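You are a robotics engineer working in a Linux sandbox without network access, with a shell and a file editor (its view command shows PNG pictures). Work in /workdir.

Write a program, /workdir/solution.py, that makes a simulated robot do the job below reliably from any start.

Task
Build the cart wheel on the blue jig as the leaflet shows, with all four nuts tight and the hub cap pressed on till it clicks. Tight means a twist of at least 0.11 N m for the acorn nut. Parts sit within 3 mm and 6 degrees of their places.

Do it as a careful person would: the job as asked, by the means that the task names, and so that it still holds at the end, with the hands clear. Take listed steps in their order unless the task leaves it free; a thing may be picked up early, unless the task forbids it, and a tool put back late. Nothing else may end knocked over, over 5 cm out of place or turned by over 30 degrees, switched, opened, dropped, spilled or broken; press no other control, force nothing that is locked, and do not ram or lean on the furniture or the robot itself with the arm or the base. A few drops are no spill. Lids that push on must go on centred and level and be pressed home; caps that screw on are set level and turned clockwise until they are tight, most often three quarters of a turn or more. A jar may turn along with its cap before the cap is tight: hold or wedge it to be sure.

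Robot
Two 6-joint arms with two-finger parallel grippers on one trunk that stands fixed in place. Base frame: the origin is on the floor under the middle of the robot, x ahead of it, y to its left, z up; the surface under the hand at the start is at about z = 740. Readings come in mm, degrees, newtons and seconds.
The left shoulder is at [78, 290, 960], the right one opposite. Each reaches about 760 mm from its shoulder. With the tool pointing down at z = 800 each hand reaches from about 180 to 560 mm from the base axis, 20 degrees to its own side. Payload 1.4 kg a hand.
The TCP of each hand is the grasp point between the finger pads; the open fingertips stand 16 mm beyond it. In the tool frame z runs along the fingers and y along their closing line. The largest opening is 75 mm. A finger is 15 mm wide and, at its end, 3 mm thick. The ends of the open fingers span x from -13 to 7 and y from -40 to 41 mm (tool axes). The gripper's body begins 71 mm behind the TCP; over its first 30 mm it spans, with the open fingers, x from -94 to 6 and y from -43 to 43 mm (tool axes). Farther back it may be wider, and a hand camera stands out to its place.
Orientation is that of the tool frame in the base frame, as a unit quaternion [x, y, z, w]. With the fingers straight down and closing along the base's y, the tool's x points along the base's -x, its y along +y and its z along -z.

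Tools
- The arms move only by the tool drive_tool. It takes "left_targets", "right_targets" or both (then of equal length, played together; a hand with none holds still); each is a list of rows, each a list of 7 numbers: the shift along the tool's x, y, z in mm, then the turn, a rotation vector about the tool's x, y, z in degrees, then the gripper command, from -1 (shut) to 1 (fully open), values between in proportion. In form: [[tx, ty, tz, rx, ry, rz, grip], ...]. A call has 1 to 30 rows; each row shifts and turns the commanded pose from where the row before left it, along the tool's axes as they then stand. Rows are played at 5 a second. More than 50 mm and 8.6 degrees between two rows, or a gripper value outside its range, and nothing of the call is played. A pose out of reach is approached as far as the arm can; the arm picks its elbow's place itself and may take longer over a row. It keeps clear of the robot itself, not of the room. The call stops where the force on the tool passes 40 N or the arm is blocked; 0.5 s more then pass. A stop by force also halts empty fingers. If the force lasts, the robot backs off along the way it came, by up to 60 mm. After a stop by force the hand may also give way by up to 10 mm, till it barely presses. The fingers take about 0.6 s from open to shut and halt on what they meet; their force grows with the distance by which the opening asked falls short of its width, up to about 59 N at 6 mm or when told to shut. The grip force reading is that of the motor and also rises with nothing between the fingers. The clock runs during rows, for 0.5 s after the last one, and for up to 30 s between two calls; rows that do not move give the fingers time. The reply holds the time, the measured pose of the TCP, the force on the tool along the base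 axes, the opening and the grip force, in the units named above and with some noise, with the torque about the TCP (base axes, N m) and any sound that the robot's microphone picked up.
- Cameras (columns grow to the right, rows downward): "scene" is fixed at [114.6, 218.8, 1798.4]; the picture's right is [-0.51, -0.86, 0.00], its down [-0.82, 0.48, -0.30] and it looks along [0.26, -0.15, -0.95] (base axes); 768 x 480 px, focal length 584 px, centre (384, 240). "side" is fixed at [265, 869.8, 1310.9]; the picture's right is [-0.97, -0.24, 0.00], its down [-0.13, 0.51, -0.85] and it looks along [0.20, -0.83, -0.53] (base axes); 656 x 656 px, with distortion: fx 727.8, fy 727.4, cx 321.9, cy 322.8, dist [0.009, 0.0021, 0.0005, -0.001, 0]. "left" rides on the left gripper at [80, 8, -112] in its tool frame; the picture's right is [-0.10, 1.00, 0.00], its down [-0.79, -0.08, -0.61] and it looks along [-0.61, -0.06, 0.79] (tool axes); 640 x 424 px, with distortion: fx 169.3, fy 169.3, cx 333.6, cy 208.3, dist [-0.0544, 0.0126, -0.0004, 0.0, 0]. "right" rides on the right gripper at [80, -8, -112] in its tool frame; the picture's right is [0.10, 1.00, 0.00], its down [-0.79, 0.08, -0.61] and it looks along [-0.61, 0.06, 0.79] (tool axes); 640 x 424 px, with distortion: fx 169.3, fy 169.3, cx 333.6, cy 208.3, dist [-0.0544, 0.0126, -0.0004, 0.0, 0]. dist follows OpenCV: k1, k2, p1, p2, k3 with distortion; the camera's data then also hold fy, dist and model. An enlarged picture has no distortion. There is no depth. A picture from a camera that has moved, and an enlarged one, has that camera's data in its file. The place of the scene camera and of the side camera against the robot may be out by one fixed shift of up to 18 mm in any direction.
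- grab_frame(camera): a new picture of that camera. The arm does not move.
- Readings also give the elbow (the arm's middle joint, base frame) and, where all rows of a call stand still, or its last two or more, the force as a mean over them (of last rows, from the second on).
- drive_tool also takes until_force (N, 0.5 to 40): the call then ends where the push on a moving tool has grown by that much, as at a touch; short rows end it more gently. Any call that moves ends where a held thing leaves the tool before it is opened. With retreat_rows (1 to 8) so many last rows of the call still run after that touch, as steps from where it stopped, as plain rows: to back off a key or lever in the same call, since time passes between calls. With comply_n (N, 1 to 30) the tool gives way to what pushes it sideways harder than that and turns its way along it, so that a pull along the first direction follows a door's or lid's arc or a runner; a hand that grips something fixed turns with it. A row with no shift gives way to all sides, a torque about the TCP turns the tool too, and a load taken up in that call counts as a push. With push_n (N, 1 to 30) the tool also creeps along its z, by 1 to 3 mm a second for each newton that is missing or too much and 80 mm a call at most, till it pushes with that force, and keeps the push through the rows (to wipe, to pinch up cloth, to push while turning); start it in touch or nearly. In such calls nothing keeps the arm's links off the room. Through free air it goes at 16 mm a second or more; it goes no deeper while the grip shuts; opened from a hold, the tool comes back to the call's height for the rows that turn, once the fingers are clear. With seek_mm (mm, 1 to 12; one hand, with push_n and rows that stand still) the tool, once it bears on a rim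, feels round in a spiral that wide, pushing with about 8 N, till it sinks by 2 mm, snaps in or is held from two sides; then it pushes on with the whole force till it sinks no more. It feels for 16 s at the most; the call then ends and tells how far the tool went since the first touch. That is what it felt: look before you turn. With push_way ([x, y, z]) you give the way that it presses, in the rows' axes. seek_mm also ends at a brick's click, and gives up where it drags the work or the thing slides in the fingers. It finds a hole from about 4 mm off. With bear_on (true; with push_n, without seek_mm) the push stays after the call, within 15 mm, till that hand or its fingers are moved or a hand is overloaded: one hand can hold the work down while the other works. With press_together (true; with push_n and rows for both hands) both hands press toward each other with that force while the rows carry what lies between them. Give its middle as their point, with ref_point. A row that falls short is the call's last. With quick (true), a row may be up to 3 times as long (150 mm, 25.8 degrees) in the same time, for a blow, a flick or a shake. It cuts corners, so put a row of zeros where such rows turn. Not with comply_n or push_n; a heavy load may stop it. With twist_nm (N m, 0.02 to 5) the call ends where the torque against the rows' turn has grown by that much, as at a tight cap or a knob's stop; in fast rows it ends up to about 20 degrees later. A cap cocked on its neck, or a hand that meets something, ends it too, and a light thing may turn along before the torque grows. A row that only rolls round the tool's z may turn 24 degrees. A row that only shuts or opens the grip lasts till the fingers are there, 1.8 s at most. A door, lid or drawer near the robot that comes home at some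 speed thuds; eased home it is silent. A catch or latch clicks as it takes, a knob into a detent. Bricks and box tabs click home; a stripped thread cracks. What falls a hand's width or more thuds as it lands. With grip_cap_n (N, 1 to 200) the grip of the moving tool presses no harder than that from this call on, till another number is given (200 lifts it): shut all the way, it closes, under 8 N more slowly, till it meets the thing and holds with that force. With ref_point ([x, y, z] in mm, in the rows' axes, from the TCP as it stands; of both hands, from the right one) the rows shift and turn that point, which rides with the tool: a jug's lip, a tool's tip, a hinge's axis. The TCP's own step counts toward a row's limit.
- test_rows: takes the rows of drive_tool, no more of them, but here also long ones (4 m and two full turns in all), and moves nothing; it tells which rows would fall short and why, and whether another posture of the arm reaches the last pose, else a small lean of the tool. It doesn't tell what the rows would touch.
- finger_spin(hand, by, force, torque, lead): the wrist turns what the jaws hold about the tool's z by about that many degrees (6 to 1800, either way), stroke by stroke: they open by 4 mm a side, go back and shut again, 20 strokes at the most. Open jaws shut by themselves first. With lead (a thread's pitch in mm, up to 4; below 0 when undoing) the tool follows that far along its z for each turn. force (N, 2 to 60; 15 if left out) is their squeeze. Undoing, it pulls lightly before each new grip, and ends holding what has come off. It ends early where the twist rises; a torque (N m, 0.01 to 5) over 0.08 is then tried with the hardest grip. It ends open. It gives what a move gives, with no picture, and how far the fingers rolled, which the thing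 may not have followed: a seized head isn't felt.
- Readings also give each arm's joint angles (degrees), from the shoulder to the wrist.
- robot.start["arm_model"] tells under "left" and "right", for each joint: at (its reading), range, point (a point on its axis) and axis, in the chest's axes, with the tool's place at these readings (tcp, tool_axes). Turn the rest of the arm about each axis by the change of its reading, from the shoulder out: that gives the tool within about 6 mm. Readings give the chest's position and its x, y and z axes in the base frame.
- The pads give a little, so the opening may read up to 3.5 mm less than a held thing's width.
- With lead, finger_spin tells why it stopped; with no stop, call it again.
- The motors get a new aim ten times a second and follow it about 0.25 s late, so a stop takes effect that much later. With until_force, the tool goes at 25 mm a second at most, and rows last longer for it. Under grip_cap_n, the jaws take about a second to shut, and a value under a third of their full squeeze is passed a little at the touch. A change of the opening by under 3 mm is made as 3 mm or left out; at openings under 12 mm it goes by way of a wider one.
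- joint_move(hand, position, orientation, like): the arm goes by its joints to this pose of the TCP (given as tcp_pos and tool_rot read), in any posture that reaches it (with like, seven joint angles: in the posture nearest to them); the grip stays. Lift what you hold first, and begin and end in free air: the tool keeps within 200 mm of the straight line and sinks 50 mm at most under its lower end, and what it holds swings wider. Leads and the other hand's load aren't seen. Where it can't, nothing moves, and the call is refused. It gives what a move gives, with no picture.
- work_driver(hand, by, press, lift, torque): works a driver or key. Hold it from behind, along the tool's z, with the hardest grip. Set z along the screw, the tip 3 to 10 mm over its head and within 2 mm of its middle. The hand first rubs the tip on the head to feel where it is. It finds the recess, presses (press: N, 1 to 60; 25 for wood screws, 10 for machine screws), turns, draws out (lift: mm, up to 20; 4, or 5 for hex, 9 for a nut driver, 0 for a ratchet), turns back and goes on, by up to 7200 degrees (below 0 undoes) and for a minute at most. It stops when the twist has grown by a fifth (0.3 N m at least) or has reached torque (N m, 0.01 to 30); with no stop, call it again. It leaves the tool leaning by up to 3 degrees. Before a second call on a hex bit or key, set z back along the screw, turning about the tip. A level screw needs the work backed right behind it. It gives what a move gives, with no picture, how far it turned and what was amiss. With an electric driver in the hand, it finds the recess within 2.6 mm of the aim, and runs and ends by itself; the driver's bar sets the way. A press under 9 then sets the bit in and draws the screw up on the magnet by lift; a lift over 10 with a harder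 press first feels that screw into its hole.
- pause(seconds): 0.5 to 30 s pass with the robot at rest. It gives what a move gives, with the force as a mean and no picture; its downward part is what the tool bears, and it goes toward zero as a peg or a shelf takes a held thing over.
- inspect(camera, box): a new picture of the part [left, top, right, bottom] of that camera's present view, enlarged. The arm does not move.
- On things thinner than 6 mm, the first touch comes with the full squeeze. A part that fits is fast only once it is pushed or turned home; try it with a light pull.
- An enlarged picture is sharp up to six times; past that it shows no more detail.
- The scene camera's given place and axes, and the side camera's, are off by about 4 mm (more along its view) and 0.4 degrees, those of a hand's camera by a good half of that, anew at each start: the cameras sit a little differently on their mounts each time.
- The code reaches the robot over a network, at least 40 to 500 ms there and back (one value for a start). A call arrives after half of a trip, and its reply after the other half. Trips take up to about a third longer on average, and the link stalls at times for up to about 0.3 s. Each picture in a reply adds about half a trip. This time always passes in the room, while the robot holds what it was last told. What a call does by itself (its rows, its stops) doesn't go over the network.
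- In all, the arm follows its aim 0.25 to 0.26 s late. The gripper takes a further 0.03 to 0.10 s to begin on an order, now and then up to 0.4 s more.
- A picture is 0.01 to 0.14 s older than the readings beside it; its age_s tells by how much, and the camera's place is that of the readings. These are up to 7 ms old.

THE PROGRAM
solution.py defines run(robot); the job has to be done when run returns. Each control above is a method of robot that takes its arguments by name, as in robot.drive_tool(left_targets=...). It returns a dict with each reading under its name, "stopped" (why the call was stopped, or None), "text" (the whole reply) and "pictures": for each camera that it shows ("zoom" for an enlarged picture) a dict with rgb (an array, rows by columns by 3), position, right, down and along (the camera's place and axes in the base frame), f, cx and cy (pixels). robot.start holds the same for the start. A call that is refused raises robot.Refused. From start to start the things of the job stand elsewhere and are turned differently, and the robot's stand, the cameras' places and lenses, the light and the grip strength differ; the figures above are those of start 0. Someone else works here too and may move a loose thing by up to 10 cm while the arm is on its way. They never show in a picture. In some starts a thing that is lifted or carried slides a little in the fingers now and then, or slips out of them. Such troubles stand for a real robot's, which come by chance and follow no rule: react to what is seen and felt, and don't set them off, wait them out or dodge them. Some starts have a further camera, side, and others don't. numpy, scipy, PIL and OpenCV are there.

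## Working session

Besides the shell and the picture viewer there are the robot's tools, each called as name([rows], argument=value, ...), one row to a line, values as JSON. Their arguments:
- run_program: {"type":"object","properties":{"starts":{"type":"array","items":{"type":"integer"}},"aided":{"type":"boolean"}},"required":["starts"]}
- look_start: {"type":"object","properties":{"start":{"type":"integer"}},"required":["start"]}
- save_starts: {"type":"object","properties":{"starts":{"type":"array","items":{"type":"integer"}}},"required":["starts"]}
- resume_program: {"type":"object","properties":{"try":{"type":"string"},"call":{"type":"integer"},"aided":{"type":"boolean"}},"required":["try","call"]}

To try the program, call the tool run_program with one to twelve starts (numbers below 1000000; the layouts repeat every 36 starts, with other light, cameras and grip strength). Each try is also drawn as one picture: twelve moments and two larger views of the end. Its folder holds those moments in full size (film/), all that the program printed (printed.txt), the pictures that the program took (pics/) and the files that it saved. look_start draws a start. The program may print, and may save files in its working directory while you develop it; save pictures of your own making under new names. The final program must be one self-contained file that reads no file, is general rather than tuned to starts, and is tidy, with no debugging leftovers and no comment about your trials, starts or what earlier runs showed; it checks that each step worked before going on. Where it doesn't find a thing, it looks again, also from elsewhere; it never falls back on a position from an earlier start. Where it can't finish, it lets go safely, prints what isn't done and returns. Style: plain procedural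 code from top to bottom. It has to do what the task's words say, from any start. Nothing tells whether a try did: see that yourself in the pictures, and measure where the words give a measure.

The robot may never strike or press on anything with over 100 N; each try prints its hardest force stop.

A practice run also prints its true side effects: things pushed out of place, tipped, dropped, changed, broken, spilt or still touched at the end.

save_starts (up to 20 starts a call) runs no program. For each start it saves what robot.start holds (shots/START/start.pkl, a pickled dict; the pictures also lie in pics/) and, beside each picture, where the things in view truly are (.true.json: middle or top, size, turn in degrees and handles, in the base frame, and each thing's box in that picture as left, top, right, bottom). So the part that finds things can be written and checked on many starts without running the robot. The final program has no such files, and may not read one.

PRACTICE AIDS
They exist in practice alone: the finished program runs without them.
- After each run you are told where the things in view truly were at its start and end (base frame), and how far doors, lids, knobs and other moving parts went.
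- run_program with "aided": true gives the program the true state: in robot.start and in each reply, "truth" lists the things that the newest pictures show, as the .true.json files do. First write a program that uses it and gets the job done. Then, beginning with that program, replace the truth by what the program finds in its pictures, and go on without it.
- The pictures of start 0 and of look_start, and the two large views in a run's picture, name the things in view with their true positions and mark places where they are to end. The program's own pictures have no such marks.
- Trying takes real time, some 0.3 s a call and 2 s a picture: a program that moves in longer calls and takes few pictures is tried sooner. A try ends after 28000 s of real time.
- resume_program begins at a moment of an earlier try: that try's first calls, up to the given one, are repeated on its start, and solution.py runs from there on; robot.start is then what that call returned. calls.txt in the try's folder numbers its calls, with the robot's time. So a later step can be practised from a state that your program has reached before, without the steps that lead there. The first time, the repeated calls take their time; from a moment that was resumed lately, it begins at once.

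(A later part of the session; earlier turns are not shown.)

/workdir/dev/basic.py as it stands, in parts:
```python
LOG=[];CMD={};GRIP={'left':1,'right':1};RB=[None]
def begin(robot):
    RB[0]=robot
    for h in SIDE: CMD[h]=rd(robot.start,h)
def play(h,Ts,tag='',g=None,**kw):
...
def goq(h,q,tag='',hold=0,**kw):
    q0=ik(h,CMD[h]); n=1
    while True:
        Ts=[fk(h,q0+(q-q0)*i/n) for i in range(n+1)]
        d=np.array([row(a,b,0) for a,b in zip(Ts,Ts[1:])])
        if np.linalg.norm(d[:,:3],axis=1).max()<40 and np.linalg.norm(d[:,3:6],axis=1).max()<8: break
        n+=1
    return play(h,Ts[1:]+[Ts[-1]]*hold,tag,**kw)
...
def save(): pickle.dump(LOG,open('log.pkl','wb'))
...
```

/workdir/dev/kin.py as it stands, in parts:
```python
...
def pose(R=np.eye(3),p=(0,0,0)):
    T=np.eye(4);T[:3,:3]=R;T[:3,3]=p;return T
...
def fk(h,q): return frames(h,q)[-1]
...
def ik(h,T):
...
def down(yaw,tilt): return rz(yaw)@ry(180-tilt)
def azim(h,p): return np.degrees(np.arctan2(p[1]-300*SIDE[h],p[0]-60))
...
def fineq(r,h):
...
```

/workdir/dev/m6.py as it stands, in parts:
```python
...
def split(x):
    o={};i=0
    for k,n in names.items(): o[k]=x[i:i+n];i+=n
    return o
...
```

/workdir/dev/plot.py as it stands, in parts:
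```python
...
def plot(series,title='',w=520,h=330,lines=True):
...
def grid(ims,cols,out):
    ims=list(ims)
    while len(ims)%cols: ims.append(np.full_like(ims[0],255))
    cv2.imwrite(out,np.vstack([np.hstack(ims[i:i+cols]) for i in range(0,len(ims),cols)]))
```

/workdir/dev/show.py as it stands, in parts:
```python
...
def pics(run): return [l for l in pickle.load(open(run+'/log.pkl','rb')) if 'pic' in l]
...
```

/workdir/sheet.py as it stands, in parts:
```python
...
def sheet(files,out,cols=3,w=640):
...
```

```bash
cd /workdir; cat dev/vis.py dev/m2.py dev/show.py dev/plot.py sheet.py
```

```text
def campose(c): return pose(np.array([c['right'],c['down'],c['along']]).T,c['position'])
def ortho(T):
    u,_,v=np.linalg.svd(T[:3,:3]); return pose(u@v,T[:3,3])
def apply(T,P): return np.asarray(P,float)@T[:3,:3].T+T[:3,3]
def pix(c,Q):
    z=np.maximum(Q[...,2],1e-3);x=Q[...,0]/z;y=Q[...,1]/z
    if 'dist' in c:
        k1,k2,p1,p2,k3=c['dist'];r2=x*x+y*y;g=1+r2*(k1+r2*(k2+r2*k3))
        x,y=x*g+2*p1*x*y+p2*(r2+2*x*x),y*g+p1*(r2+2*y*y)+2*p2*x*y
    return np.stack([x*c['f']+c['cx']-.5,y*c.get('fy',c['f'])+c['cy']-.5],-1)
def delta(x): return pose(Rot.from_rotvec(x[3:6],degrees=True).as_matrix(),x[:3])
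def ring(r,z,at=(0,0),n=36):
    a=(np.arange(n)+.5)*2*np.pi/n;c,s=np.cos(a),np.sin(a)
    return np.c_[at[0]+r*c,at[1]+r*s,np.full(n,z)],np.c_[-s,c,np.zeros(n)]
def line(a,b,n=6):
    a,b=np.array(a,float),np.array(b,float);t=(np.arange(n)[:,None]+1)/(n+1)
    return a+t*(b-a),np.tile((b-a)/np.linalg.norm(b-a),(n,1))
def join(L): return np.vstack([l[0] for l in L]),np.vstack([l[1] for l in L])
def corners(k,af,z,at=(0,0),turn=0):
    a=np.radians(turn+(np.arange(k)+.5)*360/k);r=af/2/np.cos(np.pi/k)
    return np.c_[at[0]+r*np.cos(a),at[1]+r*np.sin(a),np.full(k,z)]
def polygon(k,af,z,at=(0,0),turn=0,n=4):
    C=corners(k,af,z,at,turn);return join([line(C[i-1],C[i],n) for i in range(k)])
def flanks(r,z0,z1,eye,at=(0,0),n=6):
    d=eye[:2]-at;a=np.arctan2(d[1],d[0]);b=np.arccos(min(1,r/np.hypot(*d)))
    return join([line((at[0]+r*np.cos(t),at[1]+r*np.sin(t),z0),(at[0]+r*np.cos(t),at[1]+r*np.sin(t),z1),n) for t in (a-b,a+b)])
def hidden(P,eye,solids):
    out=np.zeros(len(P),bool);D=eye-P;A=(D[:,:2]**2).sum(1)+1e-9;dz=np.where(np.abs(D[:,2])<1e-6,1e-6,D[:,2])
    for x,y,r,z0,z1 in solids:
        ta,tb=(z0+.15-P[:,2])/dz,(z1-.15-P[:,2])/dz;lo,hi=np.maximum(np.minimum(ta,tb),0),np.minimum(np.maximum(ta,tb),1)
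        o=P[:,:2]-(x,y);t=np.clip(-(o*D[:,:2]).sum(1)/A,lo,np.maximum(lo,hi))
        out|=(hi>lo)&(np.linalg.norm(o+t[:,None]*D[:,:2],axis=1)<r-.15)
    return out
def grads(c,s):
    key=('g',s)
    if key not in c:
        im=cv2.GaussianBlur(np.sqrt(c['rgb'].astype('f4')+8)*16,(0,0),s)
        c[key]=(cv2.Sobel(im,-1,1,0,scale=1/8),cv2.Sobel(im,-1,0,1,scale=1/8))
    return c[key]
def across(c,s,U,N):
    gx,gy=grads(c,s);u,v=U[...,0].astype('f4'),U[...,1].astype('f4')
    g=cv2.remap(gx,u,v,cv2.INTER_LINEAR)*N[...,:1]+cv2.remap(gy,u,v,cv2.INTER_LINEAR)*N[...,1:]
    return np.linalg.norm(g,axis=-1)*s
def normals(c,Q,T):
    U=pix(c,Q);d=pix(c,Q+.05*T)-U;d/=np.linalg.norm(d,axis=1,keepdims=True)+1e-12
    return U,np.c_[-d[:,1],d[:,0]]
def fit(views,scene,x0,sig,reach=(12,6,3,2,2),floor=2.5):
    """scene(x,i) -> points, tangents (camera frame), visible."""
    x=np.array(x0,float);x0=x.copy();sig=np.array(sig,float);free=np.flatnonzero(sig>0)
    for R in reach:
        rows=[];info=[]
        for i,c in enumerate(views):
            Q,T,ok=scene(x,i);U,N=normals(c,Q,T);H,W=c['rgb'].shape[:2]
            ok=ok&(Q[:,2]>20)&(U[:,0]>3)&(U[:,0]<W-4)&(U[:,1]>3)&(U[:,1]<H-4)
            if not ok.any(): info.append((U[ok],U[ok],np.zeros(0)));continue
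            U,N=U[ok],N[ok];s=1.0 if R<5 else 1.5 if R<10 else 2.5;k=np.arange(-2*R-2,2*R+3)*.5
            g=across(c,s,U[:,None]+k[None,:,None]*N[:,None],N[:,None])
            top=(g[:,1:-1]>=g[:,2:])&(g[:,1:-1]>g[:,:-2])
            sc=top*np.minimum(g[:,1:-1],4*floor)*np.exp(-.5*(k[1:-1]/R*1.3)**2);j=sc.argmax(1)+1;a=np.arange(len(j))
            l,m,r=g[a,j-1],g[a,j],g[a,j+1];d=k[j]+.25*np.clip((l-r)/(l-2*m+r-1e-9),-1,1)
            w=np.clip(m/floor-.6,0,1)*(sc.max(1)>0)
            J=np.array([((pix(c,scene(x+1e-2*np.eye(len(x))[p],i)[0][ok])-U)*N).sum(1)/1e-2 for p in free]).T
            rows.append((J,d,w));info.append((U,U+d[:,None]*N,w))
        if not rows: return x,0,info,None
        J,d,w=(np.concatenate(a) for a in zip(*rows));dx=np.zeros(len(free));b=max(R/3,.6)
        for _ in range(6):
            W=w/(1+((d-J@dx)/b)**2)**2/b**2
            Hs=J.T@(J*W[:,None])+np.diag(sig[free]**-2.);dx=np.linalg.solve(Hs,J.T@(W*d)+(x0-x)[free]/sig[free]**2)
        x[free]+=dx
    return x,float((w*(np.abs(d-J@dx)<1.2)).mean()),info,np.linalg.inv(Hs)
def placed(shape,T):
    eye=inv(T)[:3,3];(P,Tn),solids=shape(eye)
    return apply(T,P),Tn@T[:3,:3].T,~hidden(P,eye,solids)
def overlay(c,info,k=1,crop=False):
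    im=cv2.resize(c['rgb'][...,::-1],None,fx=k,fy=k,interpolation=cv2.INTER_CUBIC)
    for u,m,w in zip(*info):
        cv2.circle(im,tuple(int(v) for v in (u+.5)*k*8-4),9,(0,255,0) if w>.5 and np.linalg.norm(u-m)<1.2 else (255,0,255),-1,cv2.LINE_AA,3)
    if crop and len(info[0]):
        lo,hi=info[0].min(0)*k,info[0].max(0)*k;m=(lo+hi)/2;s=int((hi-lo).max()*.65+10)
        im=cv2.getRectSubPix(im,(2*s,2*s),(float(m[0]),float(m[1])))
    return im
def sweep(c,Q,T,shifts,s=2.0,floor=2.5):
    """Edge score of the points Q for each shift (camera frame)."""
    _,N=normals(c,Q,T);out=[]
    for i in range(0,len(shifts),4000):
        U=pix(c,Q[None]+shifts[i:i+4000,None]);out.append(np.minimum(across(c,s,U,N[None]),3*floor).mean(1))
    return np.concatenate(out)/(3*floor)
exec(open('dev/kin.py').read());exec(open('dev/vis.py').read());exec(open('dev/show.py').read().split('if __name')[0])
D0=dict(z0=0.5,W=170,zp=10,cb=73,cbaf=10,cbz=14,pr=29,pod=12.2,pz=42,haf=15,pinr=6,pinz=72,tipr=4,colr=10,colz=12,tipz=74)
def jig(D):
    def shape(eye):
        C=corners(4,D['W'],0);L=[line(*(C[[i-1,i]]+[0,0,D['z0'] if (C[i-1]+C[i])@(eye-C[i])>0 else D['zp']]),14) for i in range(4)];S=[(0,0,D['pinr'],0,D['pinz'])]
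        for a in (-1,1):
            for b in (-1,1):
                at=(a*D['pr'],b*D['pr'])
                L+=[ring(D['pod'],D['pz'],at,24),polygon(6,D['haf'],D['pz'],at,30,3),polygon(6,D['cbaf'],D['cbz'],(a*D['cb'],b*D['cb']),0,1),flanks(D['pod'],D['zp'],D['pz'],eye,at,3)]
                S.append((*at,D['pod'],0,D['pz']))
        L+=[flanks(D['pinr'],D['zp'],D['pinz'],eye,n=10),ring(D['tipr'],D['tipz'],n=10),ring(D['pinr'],D['pinz'],n=10),ring(D['colr'],D['colz'],n=16)]
        return join(L),S
    return shape
def findjig(c,D,guess,span=50,step=1.5,yaws=range(-8,9,2)):
    best=(0,);Ci=inv(ortho(campose(c)));g=np.arange(-span,span+1,step);G=np.array([(a,b,0) for a in g for b in g])
    for y in yaws:
        Q,T,ok=placed(jig(D),Ci@pose(rz(guess[2]+y),(*guess[:2],740)));sc=sweep(c,Q[ok],T[ok],G@Ci[:3,:3].T,2.5)
        if sc.max()>best[0]: best=(sc.max(),*(G[sc.argmax()][:2]+guess[:2]),y+guess[2])
    return best
if __name__=='__main__':
  ims=[]
  for s in (13,15):
    P=pics(f'runs/007_start{s}')
    for l in [P[1],P[4],P[33]]:
        c=l['pic'];b=findjig(c,D0,(512,40,0));Ci=inv(ortho(campose(c)))
        T0=pose(rz(b[3]),(b[1],b[2],740))
        k=1 if l['cam'] in SIDE else 0
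        x,q,info,_=fit([c],lambda x,i:placed(jig(D0),Ci@T0@delta(x)),np.zeros(6),[10,10,10*k,4*k,4*k,4])
        print(s,l['cam'],np.array(b),x,q);ims.append(overlay(c,info[0]))
  sheet(ims,'v/a.png',3,640)
import sys,pickle,cv2,numpy as np
sys.path.insert(0,'/workdir')
from sheet import sheet
def pics(run): return [l for l in pickle.load(open(run+'/log.pkl','rb')) if 'pic' in l]
def lab(l,i):
    im=l['pic']['rgb'][...,::-1].copy();cv2.putText(im,f"{i} {l['cam']} {l['tag']}",(3,16),0,0.55,(0,255,255),1);return im
if __name__=='__main__':
    P=pics(sys.argv[1]);idx=eval(sys.argv[2])
    sheet([lab(P[i],i) for i in idx],sys.argv[3],int(sys.argv[4]),int(sys.argv[5]))
    print(len(P))
import cv2,numpy as np
COL=[(200,0,0),(0,0,220),(0,150,0),(180,0,180),(0,140,200),(90,90,90)]
def plot(series,title='',w=520,h=330,lines=True):
    im=np.full((h,w,3),255,np.uint8)
    X=np.concatenate([np.asarray(s[0],float) for s in series]);Y=np.concatenate([np.asarray(s[1],float) for s in series])
    x0,x1,y0,y1=np.nanmin(X),np.nanmax(X)+1e-9,np.nanmin(Y),np.nanmax(Y)+1e-9
    f=lambda x,y:(int(50+(x-x0)/(x1-x0)*(w-60)),int(h-25-(y-y0)/(y1-y0)*(h-45)))
    for t in np.linspace(0,1,5):
        x=x0+t*(x1-x0);y=y0+t*(y1-y0)
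        cv2.line(im,f(x,y0),f(x,y1),(225,)*3);cv2.line(im,f(x0,y),f(x1,y),(225,)*3)
        cv2.putText(im,'%.3g'%x,(f(x,y0)[0]-14,h-8),0,.38,0);cv2.putText(im,'%.3g'%y,(2,f(x0,y)[1]+4),0,.38,0)
    for s,c in zip(series,COL*9):
        P=[f(a,b) for a,b in zip(*s) if np.isfinite(a+b)]
        for p in P: cv2.circle(im,p,2,c,-1)
        if lines: cv2.polylines(im,[np.array(P)],False,c,1,cv2.LINE_AA)
    cv2.putText(im,title,(55,14),0,.5,0);return im
def grid(ims,cols,out):
    ims=list(ims)
    while len(ims)%cols: ims.append(np.full_like(ims[0],255))
    cv2.imwrite(out,np.vstack([np.hstack(ims[i:i+cols]) for i in range(0,len(ims),cols)]))
import sys,cv2,numpy as np
def sheet(files,out,cols=3,w=640):
    ims=[]
    for f in files:
        im=cv2.imread(f) if isinstance(f,str) else f
        if im is None: im=np.zeros((400,640,3),np.uint8)
        im=cv2.resize(im,(w,int(im.shape[0]*w/im.shape[1])),interpolation=cv2.INTER_AREA if im.shape[1]>w else cv2.INTER_CUBIC)
        if isinstance(f,str): cv2.putText(im,f[-36:],(3,14),0,0.45,(0,255,255),1)
        ims.append(im)
    h=max(i.shape[0] for i in ims)
    ims=[np.pad(i,((0,h-i.shape[0]),(0,0),(0,0))) for i in ims]
    while len(ims)%cols: ims.append(np.zeros_like(ims[0]))
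    cv2.imwrite(out,np.vstack([np.hstack(ims[i:i+cols]) for i in range(0,len(ims),cols)]))
if __name__=='__main__':
    sheet(sys.argv[4:],sys.argv[1],int(sys.argv[2]),int(sys.argv[3]))
```

View /workdir/start0/pics/000_scene.png

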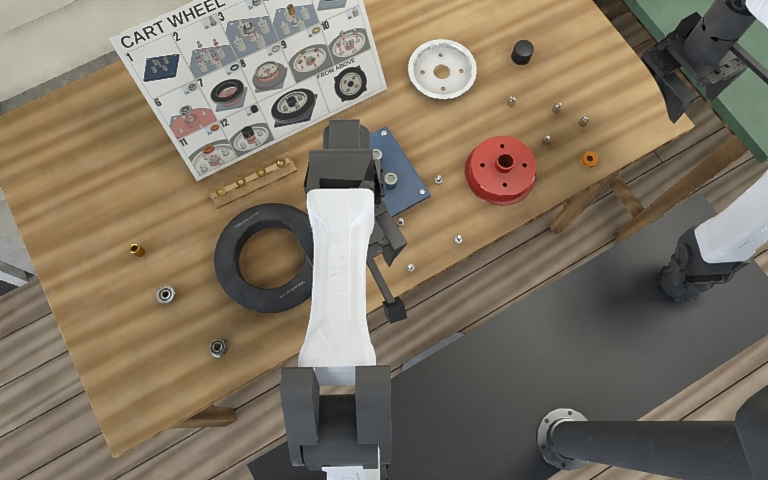

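```bash
cd /workdir; cat dev/m6.py dev/e5.py dev/m8.py; ls runs/003_start1 runs/006_start13 shots/3; python -c "
import json;d=json.load(open('shots/3/pics/'+[f for f in __import__('os').listdir('shots/3/pics') if 'scene.true' in f][0]));print(json.dumps(d)[:2500])"; ls shots/3/pics
```

```text
exec(open('dev/kin.py').read());exec(open('dev/vis.py').read())
from scipy.optimize import least_squares
def vec(T): return np.r_[T[:3,3],Rot.from_matrix(T[:3,:3]).as_rotvec(degrees=True)]
def grav(h,q):
    F=frames(h,q);s=SIDE[h]
    ax=[-s*F[0][:3,2],F[1][:3,1],F[2][:3,1],F[3][:3,1],-s*F[4][:3,0],-s*F[5][:3,2]]
    ms=[(1,1.47,(0,0,130)),(2,.98,(-54,0,120)),(3,.47,(0,0,55)),(4,.4,(0,0,0)),(5,.8,(5,0,80))]
    return np.array([sum(m*9.81e-3*np.cross(apply(F[k],c)-F[j][:3,3],[0,0,-1])@ax[j] for k,m,c in ms if k>=j) for j in range(6)])
def fkx(h,q,dl):
    s=SIDE[h]
    T=pose(rz(-s*q[0]),(60,300*s,960))@pose(ry(q[1]),(20+dl[0],0,0))@pose(ry(q[2]),(0,0,264+dl[1]))@pose(ry(q[3]),(-60,0,245+dl[2]))@pose(rx(-s*(q[4]-90)),(0,0,74+dl[3]))@pose(rz(-s*q[5]))@pose(p=(44,0,166.3))
    return T
names=dict(B=6,dq=6,E=6,sag=6,bl=6,dl=4,gain=6,sn=6,cs=6)
def split(x):
    o={};i=0
    for k,n in names.items(): o[k]=x[i:i+n];i+=n
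    return o
def model(h,p,q,g,sg):
    c=pose(p=(510,30,780))
    return c@delta(p['B'])@inv(c)@fkx(h,q+p['dq']+p['sag']*g-p['bl']*sg+p['gain']*(q-[30,45,70,40,90,0])/100+p['sn']*np.sin(np.radians(2*q))+p['cs']*np.cos(np.radians(2*q)),p['dl'])@delta(p['E'])
def data(s,h):
    out,st=pickle.load(open(f'dev/poses{s}.pkl','rb'));good=[o for o in out if o['q']>.8];Jw=good[0]['C']@good[0]['T'];Jw=pose(rz(vec(Jw)[5]),(*Jw[:2,3],740))
    M=inv(rd(st,h))@ortho(campose(st['pictures'][h]));D=[];prev=None;sg=np.zeros(6)
    for o in [o for o in out if o['cam']==h]:
        q=fineq(o['move']['r'],h)
        if prev is not None: sg=np.clip(sg+(q-prev)/.2*(np.abs(q-prev)>.15),-1,1)
        prev=q
        if o['q']>.85 and np.trace(o['cov'][:3,:3])<.03: D.append((q,grav(h,q),sg.copy(),Jw@inv(o['T']),o['tag'],o['T']))
    return D,M,Jw
def solve(h,D,M,Jw,sig):
    sg=np.concatenate([np.ones(n)*sig.get(k,0) for k,n in names.items()]);fr=sg>0
    def full(y): x=np.zeros(len(sg));x[fr]=y;return split(x)
    def err(y):
        p=full(y);return np.array([vec(inv(Ct@inv(M))@model(h,p,q,g,s)) for q,g,s,Ct,*_ in D])
    y=np.zeros(fr.sum());sc=np.tile([.4,.4,.4,.1,.1,.1],len(D))
    for it in range(3):
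        e=err(y).ravel()/sc;J=np.array([(err(y+.01*d).ravel()/sc-e)/.01 for d in np.eye(len(y))]).T
        w=np.ones(len(e)) if it==0 else 1/np.sqrt(1+(e/2)**2)
        y=y-np.linalg.solve(J.T@(J*w[:,None])+np.diag(sg[fr]**-2.),J.T@(w*e)+y/sg[fr]**2)
    return full(y),err(y)
if __name__=='__main__':
 import sys
 for s in sys.argv[1:]:
  for h in SIDE:
    D,M,Jw=data(s,h)
    if len(D)<25: continue
    print(s,h,len(D))
    for sig in (dict(B=[5,5,5,.01,.01,.5],dq=3,E=3,bl=.3),dict(B=[5,5,5,.01,.01,.5],dq=3,E=3,bl=.3,sag=1),dict(B=5,dq=3,E=3,bl=.3,sag=1,dl=3,gain=2)):
        p,e=solve(h,D,M,Jw,sig);print('  rms',e.std(0),*[f'{k}{p[k]}' for k in sig])
def run(robot):
    import os
    print(os.getcwd(),os.path.exists('/workdir/dev/kin.py'))
    begin(robot)
    park=np.array([-55,0,110,55,90,0.])
    for h in SIDE: goq(h,park)
    for h in SIDE:
        s=SIDE[h]
        goq(h,ik(h,pose(down(0,10),(420,260*s,900))))
        for g in (1,0,-0.6,-1):
            r=play(h,[CMD[h]]*5,'grip',g=g); snap(h,[255,130,415,236],f'g{r[h+"_grip_width"]}')
        play(h,[CMD[h]]*5,'grip',g=1)
    goq('right',park)
    h='left';p=np.array([500,60,860.]);q0=ik(h,pose(down(azim(h,p),25),p))
    r=goq(h,q0,'arrive',hold=2);rng=np.random.default_rng(0)
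    d=np.array([.5,1.7,1.,1.,.85,.8])
    for k in range(200):
        q=fineq(r,h);mode=k%4
        sg=np.where(np.abs(q-q0)>2,-np.sign(q-q0),rng.choice([-1,1],6))
        a=rng.choice([-.2,0,.1,.2,.3,.45,.6,.9,1.4],6)*1.0
        e=sg*(d+a)
        if mode==0: Q=[q,q,q+e]
        if mode==1: Q=[q,q+sg*d*.8]+[q+sg*(d+a*i/5) for i in range(1,6)]
        if mode==2: Q=[q,q,q+e,q+sg*np.maximum(a,0)*.7]
        if mode==3: Q=[q,q,q+e,q+e,q+sg*np.maximum(a,0)]
        r=play(h,[fk(h,x) for x in Q],f'm{mode}');LOG[-1].update(q=q,sg=sg,a=a)
    LOG.append(dict(tag='start',start=robot.start))
    save()
exec(open('dev/kin.py').read());exec(open('dev/vis.py').read());exec(open('dev/show.py').read().split('if __name')[0])
L=pickle.load(open('runs/008_start13/log.pkl','rb'));st=L[-1]['start'];P=[l for l in L if 'pic' in l]
M=inv(rd(st,'left'))@ortho(campose(st['pictures']['left']));c=P[0]['pic'];print(M)
def ray(u,v): return M[:3,:3]@[(u*640/600-c['cx'])/c['f'],(v*640/600-c['cy'])/c['f'],1]
for n,a,b in [('A',(131,226),(450,200)),('B',(144,264),(446,236)),('Ao',(122,227),(459,198)),('E',(75,297),(497,250))]:
    ra,rb=ray(*a),ray(*b)
    w=75 if n in 'AB' else 79 if n=='Ao' else 90
    t=np.linalg.lstsq(np.c_[-ra,rb],[0,w,0],rcond=None)[0];print(n,M[:3,3]+t[0]*ra,M[:3,3]+t[1]*rb)
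for n,a,y in [('C',(145,395),-39),('C',(465,395),39),('D',(55,395),-39),('D',(552,395),39)]:
    r=ray(*a);print(n,M[:3,3]+r*(y-M[1,3])/r[1])
for a in [(0,372),(600,333)]:
    r=ray(*a);print('F',M[:3,3]+r*(-3-M[0,3])/r[0])
runs/003_start1:
calls.txt
film
film.png
pics
printed.txt
solution.py

runs/006_start13:
calls.txt
film
film.png
log.pkl
pics
printed.txt
solution.py

shots/3:
pics
start.pkl
{"time_s": 0.0, "things": [{"name": "red rim half", "centre": [383.0, -173.0, 766.0], "size": [140.0, 140.0, 53.0], "yaw": -85.0, "tilt": 0, "foot_top_z": [740.0, 793.0], "box": [445, 262, 521, 337]}, {"name": "white rim half", "centre": [598.0, -157.0, 748.0], "size": [140.0, 140.0, 16.0], "yaw": -76.0, "tilt": 0, "foot_top_z": [740.0, 755.0], "box": [418, 158, 491, 225]}, {"name": "ribbed cart tire", "centre": [417.0, 300.0, 761.0], "size": [206.0, 206.0, 42.0], "yaw": -87.0, "tilt": 0, "foot_top_z": [740.0, 782.0], "box": [161, 277, 265, 374]}, {"name": "flanged bearing", "centre": [337.0, 469.0, 746.0], "size": [33.0, 33.0, 12.0], "yaw": -110.0, "tilt": 0, "foot_top_z": [740.0, 752.0], "box": [119, 367, 139, 386]}, {"name": "flanged bearing", "centre": [482.0, 442.0, 746.0], "size": [33.0, 33.0, 12.0], "yaw": 9.0, "tilt": 180, "foot_top_z": [740.0, 752.0], "box": [133, 284, 152, 302]}, {"name": "brass spacer", "centre": [591.0, 460.0, 754.0], "size": [19.0, 19.0, 29.0], "yaw": -108.0, "tilt": 0, "foot_top_z": [740.0, 769.0], "box": [123, 230, 139, 245]}, {"name": "orange dust seal", "centre": [371.0, -324.0, 744.0], "size": [32.0, 32.0, 8.0], "yaw": -114.0, "tilt": 0, "foot_top_z": [740.0, 748.0], "box": [556, 285, 574, 303]}, {"name": "rim bolt", "centre": [322.0, 89.0, 751.0], "size": [13.0, 15.0, 22.0], "yaw": -116.0, "tilt": 0, "foot_top_z": [740.0, 762.0], "box": [341, 349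, 350, 357]}, {"name": "yellow zinc washer", "centre": [668.0, 258.0, 758.0], "size": [19.0, 19.0, 3.0], "yaw": -96.0, "tilt": 0, "foot_top_z": [757.0, 760.0], "box": [231, 181, 241, 190]}, {"name": "rim bolt", "centre": [417.0, 106.0, 751.0], "size": [13.0, 15.0, 22.0], "yaw": -110.0, "tilt": 0, "foot_top_z": [740.0, 762.0], "box": [326, 298, 334, 307]}, {"name": "yellow zinc washer", "centre": [663.0, 216.0, 758.0], "size": [19.0, 19.0, 3.0], "yaw": -96.0, "tilt": 0, "foot_top_z": [757.0, 760.0], "box": [253, 180, 263, 189]}, {"name": "rim bolt", "centre": [401.0, 33.0, 751.0], "size": [13.0, 15.0, 22.0], "yaw": -60.0, "tilt": 0, "foot_top_z": [740.0, 762.0], "box": [366, 301, 375, 309]}, {"name": "yellow zinc washer", "centre": [658.0, 174.0, 758.0], "size": [19.0, 19.0, 3.0], "yaw": -96.0, "tilt": 0, "foot_top_z": [757.0, 760.0], "box": [274, 179, 284, 189]}, {"name": "rim bolt", "centre": [350.0, -7.0, 751.0], "size": [13.0, 15.0, 22.0], "yaw": -71.0, "tilt": 0, "foot_top_z": [740.0, 762.0], "box": [392, 325, 401, 333]}, {"name": "yellow zinc washer", "centre": [654.0, 133.0
000_left.json
000_left.png
000_left.true.json
000_right.json
000_right.png
000_right.true.json
000_scene.json
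000_scene.png
000_scene.true.json
000_side.json
000_side.png
000_side.true.json
```

```bash
cd /workdir; ls runs/003_start1/pics | grep png; cat runs/003_start1/calls.txt | cut -c1-150; ls v
```

```text
000_left.png
000_right.png
000_scene.png
000_side.png
001_zoom.png
002_zoom.png
003_zoom.png
004_zoom.png
005_zoom.png
006_zoom.png
007_zoom.png
008_zoom.png
009_zoom.png
010_zoom.png
011_zoom.png
1 0.1 s inspect
2 0.3 s inspect
3 0.5 s inspect
4 0.7 s inspect
5 0.9 s inspect
6 1.1 s inspect
7 1.3 s inspect
8 1.4 s inspect
9 1.6 s inspect
10 1.9 s inspect
11 2.0 s inspect
a.png
b.png
o1
o2
```

```bash
cd /workdir; python sheet.py v/a.png 2 900 runs/003_start1/pics/00[1-4]_zoom.png; python sheet.py v/b.png 3 600 runs/003_start1/pics/00[5-9]_zoom.png runs/003_start1/pics/010_zoom.png
```

```text
(no output)
```

View /workdir/v/a.png

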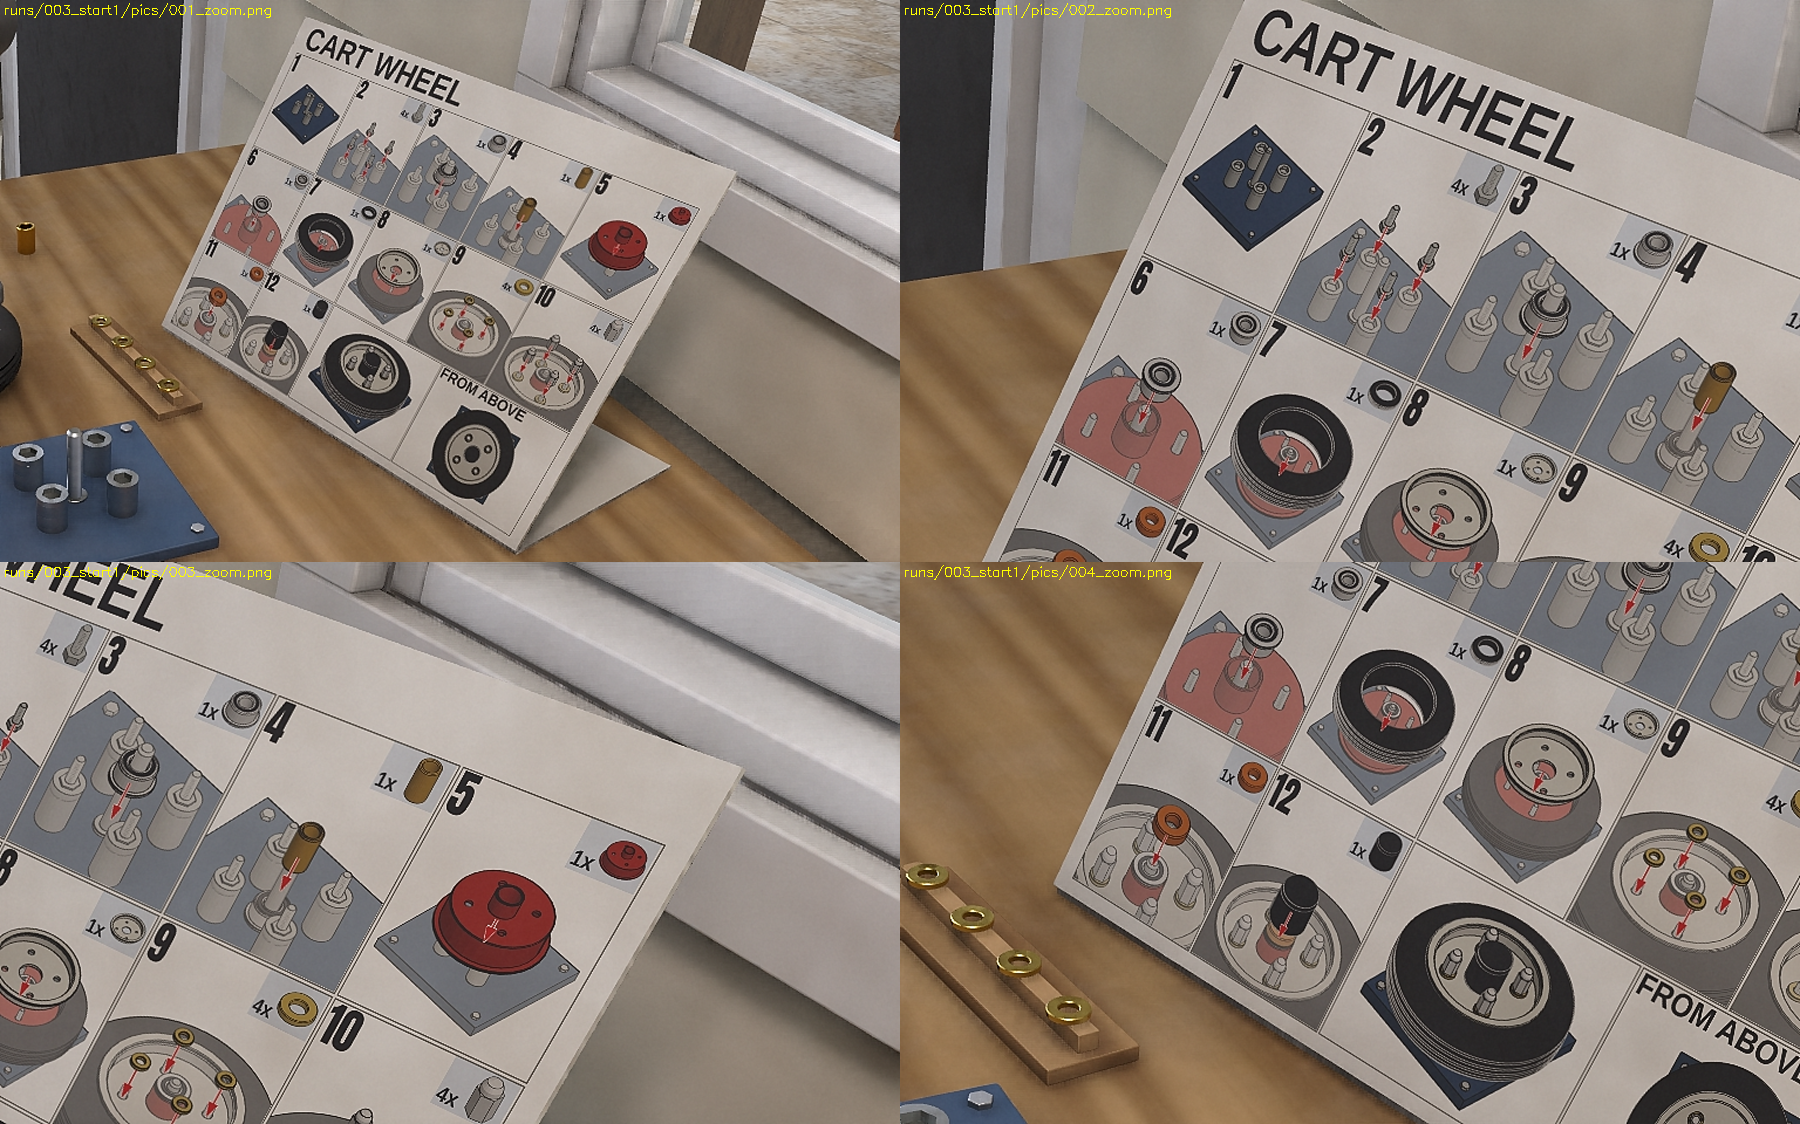

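View /workdir/v/b.png

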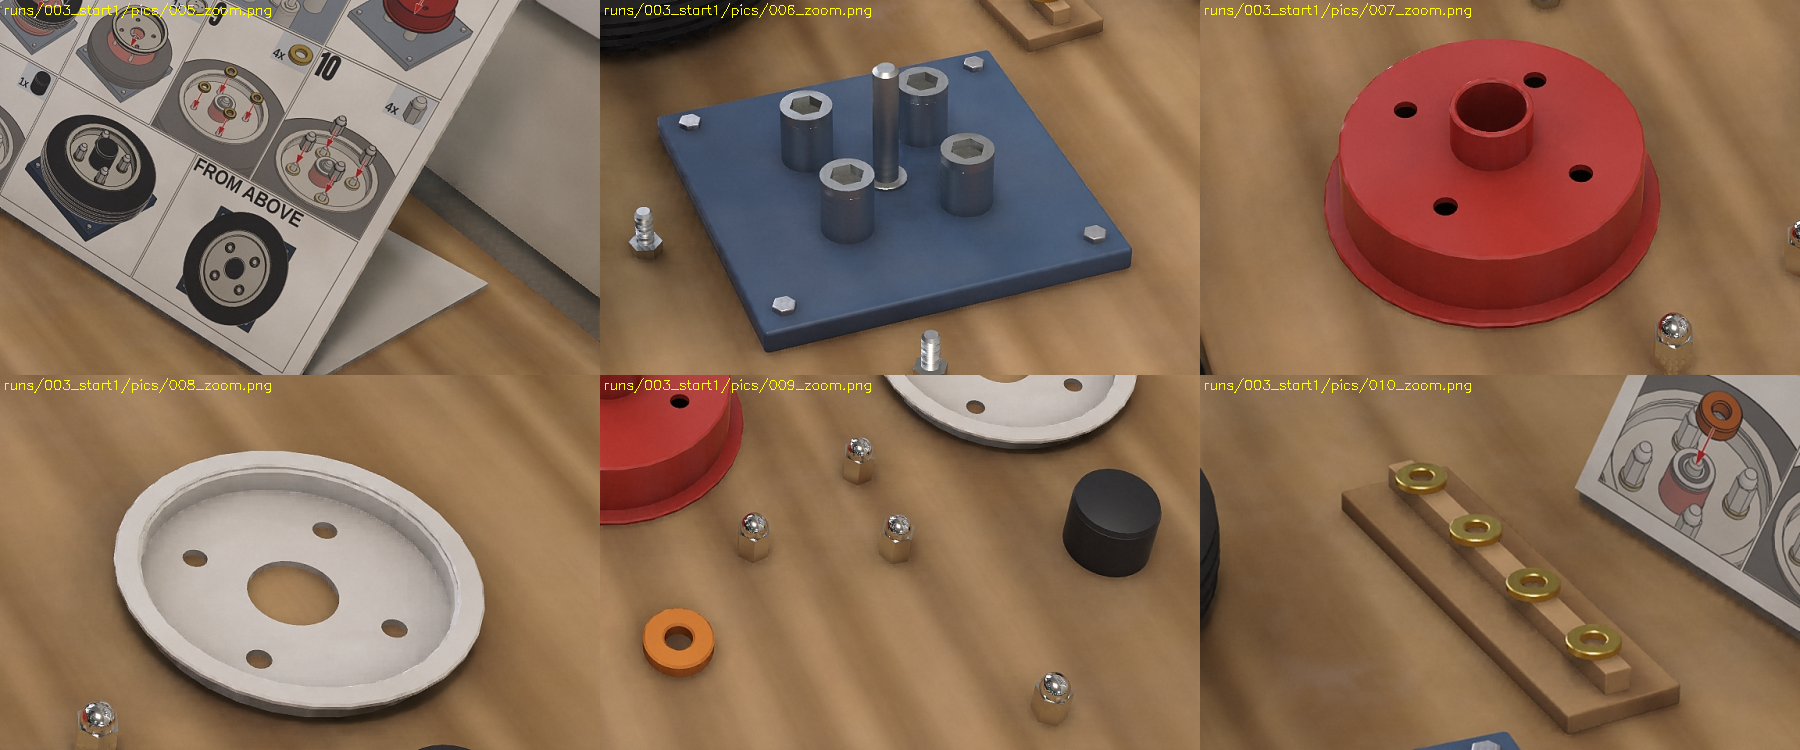

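```bash
cd /workdir; cat > dev/m9.py <<'E'
exec(open('dev/show.py').read().split('if __name')[0])
P=pics('runs/008_start13')
ims=[]
for i in (0,1,2,3):
    im=P[i]['pic']['rgb'][...,::-1].astype('f4');im=(np.clip(im/200,0,1)**.6*255).astype('u1')
    im=cv2.resize(im,None,fx=1.5,fy=1.5,interpolation=cv2.INTER_CUBIC);cv2.putText(im,P[i]['tag'],(3,16),0,.6,(0,0,255));ims.append(im)
sheet(ims,'v/a.png',2,960)
print({k:v for k,v in P[0]['pic'].items() if k!='rgb'})
E
python dev/m9.py
```

```text
{'position': array([316. , 268.6, 999.6]), 'right': array([0.1113, 0.9938, 0.0105]), 'down': array([ 0.682 , -0.0841,  0.7265]), 'along': array([ 0.7229, -0.0736, -0.6871]), 'f': 661.4, 'cx': 314.1, 'cy': 312.5, 'age_s': 0.037}
```

View /workdir/v/a.png

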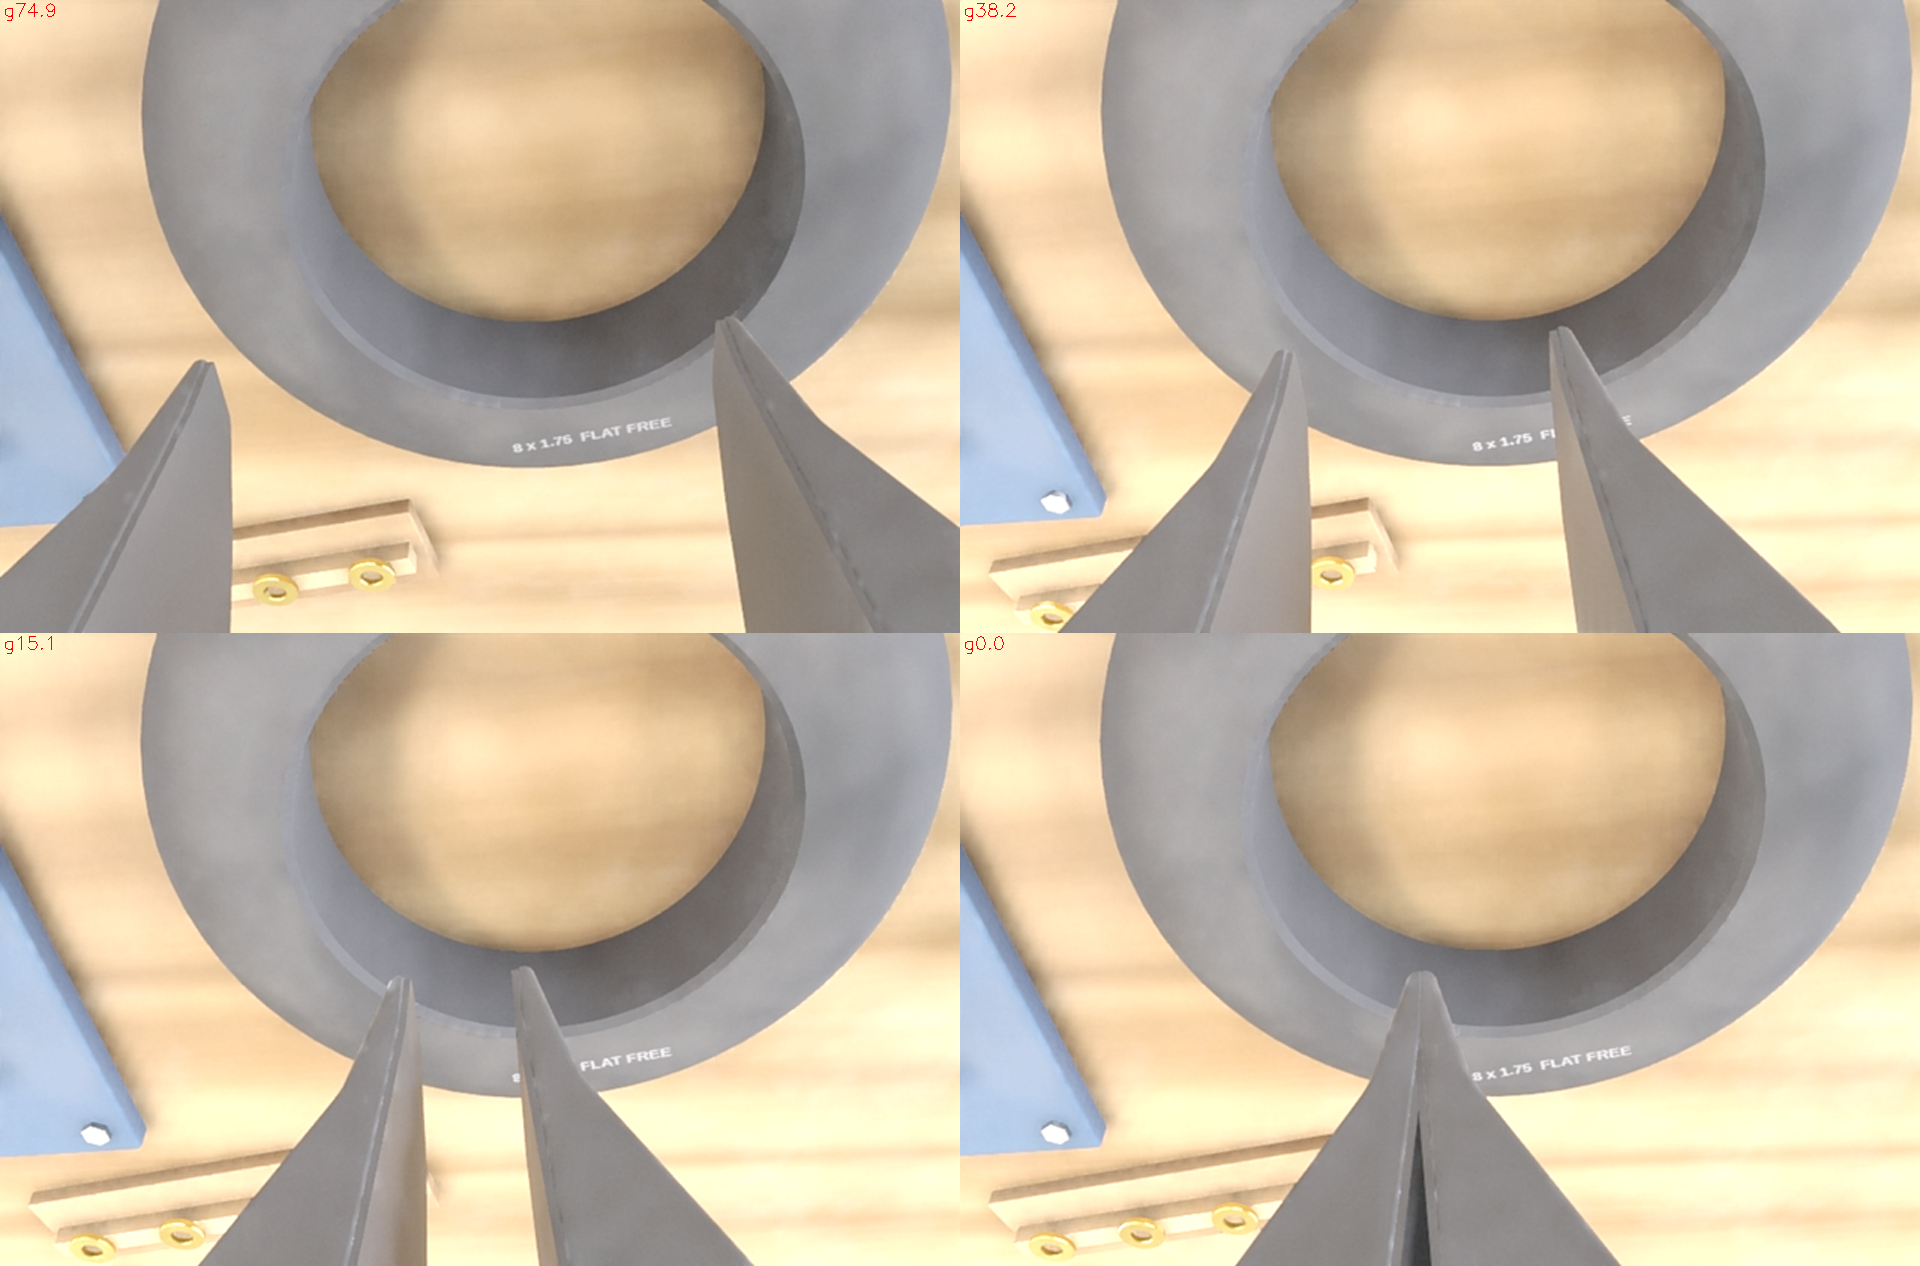

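```bash
cd /workdir; cat dev/m7.py; cat > dev/m9.py <<'E'
exec(open('dev/kin.py').read());exec(open('dev/plot.py').read())
ims=[]
d=np.array([.5,1.7,1.,1.,.85,.8])
for s in (13,3):
  L=[l for l in pickle.load(open(f'runs/008_start{s}/log.pkl','rb')) if 'sg' in l]
  for j in (0,1,2,3,4):
    S=[]
    for m in ('m0','m1','m2'):
        X=[l['sg'][j]*(l['a'][j]+d[j])+np.random.randn()*.01 for l in L if l['tag']==m];Y=[fineq(l['r'],'left')[j]-l['q'][j] for l in L if l['tag']==m];S.append((X,Y))
    ims.append(plot(S,f's{s} q{j+1} step blue, ramp red, pulse green',w=400,h=400,lines=False))
grid(ims,5,'v/a.png')
E
python dev/m9.py
```

```text
exec(open('dev/kin.py').read());exec(open('dev/plot.py').read())
ims=[]
for s in (13,15,3):
    L=pickle.load(open(f'runs/008_start{s}/log.pkl','rb'))
    for j in range(5):
        S=[]
        for m in range(4):
            A=[l for l in L if l['tag']==f'm{m}']
            a=np.array([l['a'][j] for l in A]);mv=np.array([(fineq(l['r'],'left')-l['q'])[j]*l['sg'][j] for l in A])
            S.append((a+m*.022,mv))
        ims.append(plot(S,f's{s} j{j}',w=380,h=360,lines=False))
grid(ims,5,'v/a.png')
```

View /workdir/v/a.png

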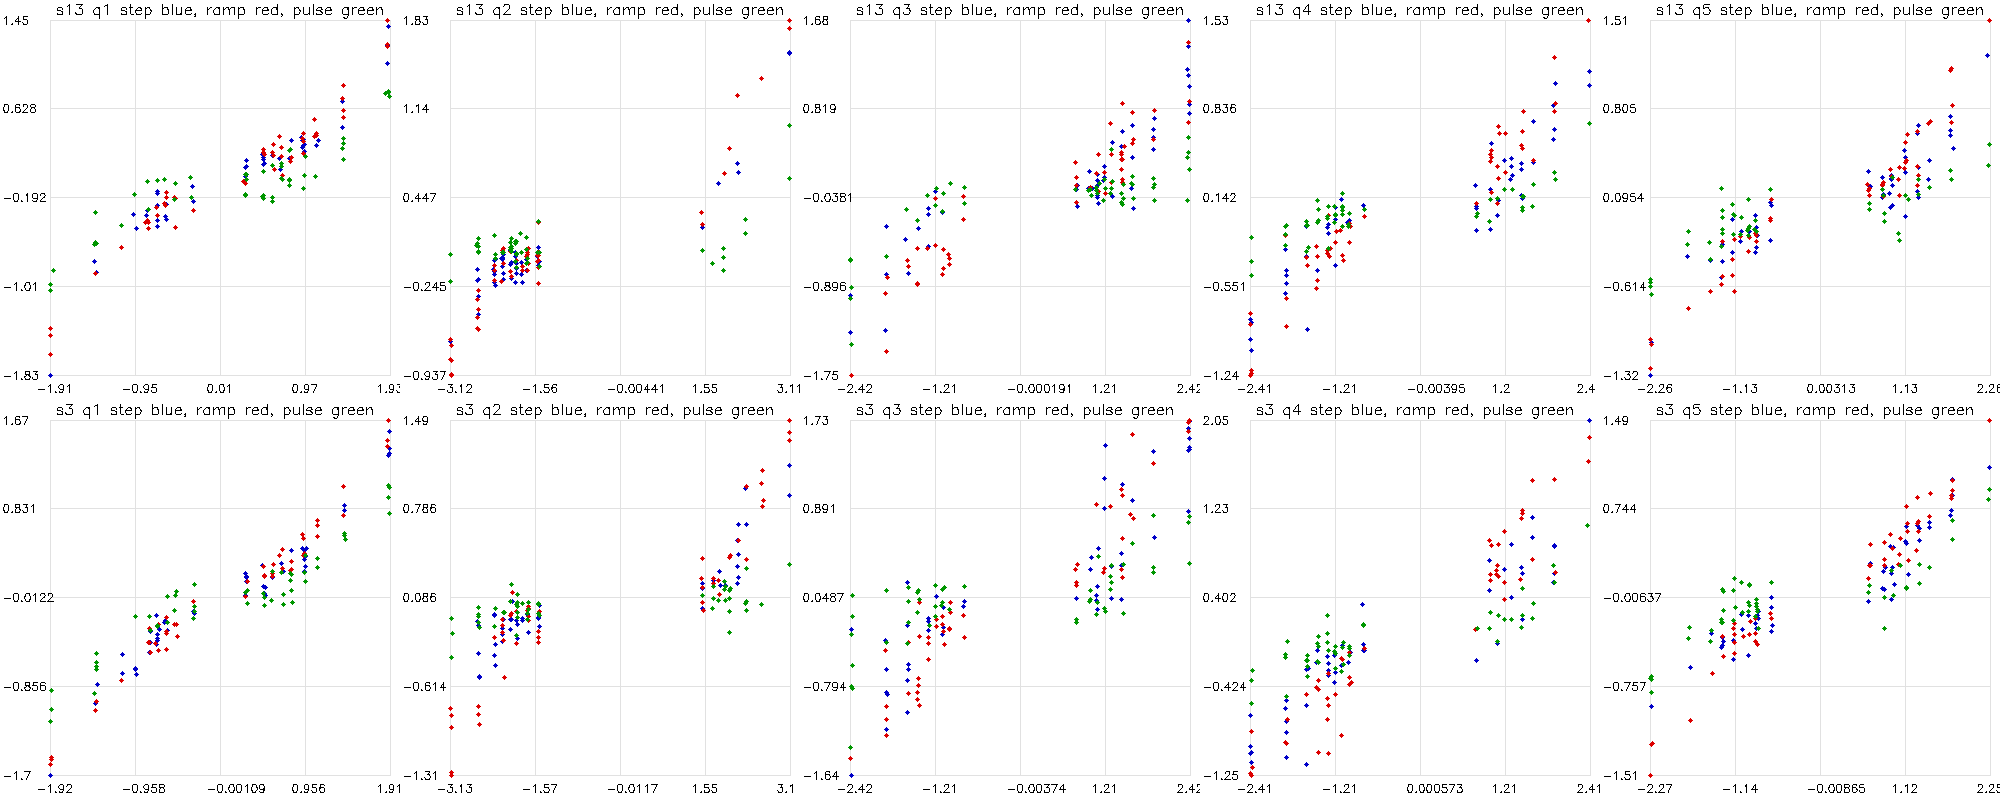

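```bash
cd /workdir; cat > dev/e6.py <<'E'
def run(robot):
    begin(robot)
    park=np.array([-55,0,110,55,90,0.])
    goq('right',park)
    h='left';p=np.array([500,60,860.]);q0=ik(h,pose(down(azim(h,p),28),p))
    goq(h,q0-5,'pre');r=goq(h,q0,'arrive',hold=2);rng=np.random.default_rng(0)
    d=np.array([.5,1.7,1.,1.,.85,.8]);c=q0.copy()
    def do(Q,tag,**k):
        r=play(h,[fk(h,x) for x in Q],tag);LOG[-1].update(c=Q[-1].copy(),q=fineq(r,h),**k);return LOG[-1]['q']
    for s in (1,-1,1):
        for k in range(22):
            c=c+s*(.08 if k>=8 or c[0]==q0[0] else d/4);do([c],'creep')
    for k in range(6): c=c-d/4;do([c],'creep')
    for k in range(3): do([c],'creep')
    for mode in range(4):
        for k in range(12):
            t=q0+rng.uniform(-1,1,6)
            if mode==0: Q=[t+d*(-1)**i*a for i,a in enumerate(np.linspace(2,0,20))]
            if mode==1: Q=[t+d*(-1)**(i//2)*a for i,a in enumerate(np.linspace(1.8,0,28))]
            if mode==2: Q=[t+d*(-1)**i*a for i,a in enumerate(np.linspace(1.4,.5,9))]+[t]
            if mode==3: Q=[t-2*d-1.5,t-2*d-1.5]+[t+d-a for a in (1.5,1,.6,.3,.1,0,0)]
            do(Q,f'dither{mode}',t=t)
    save()
E
cat dev/kin.py dev/basic.py dev/e6.py > solution.py
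```

```text
(no output)
```

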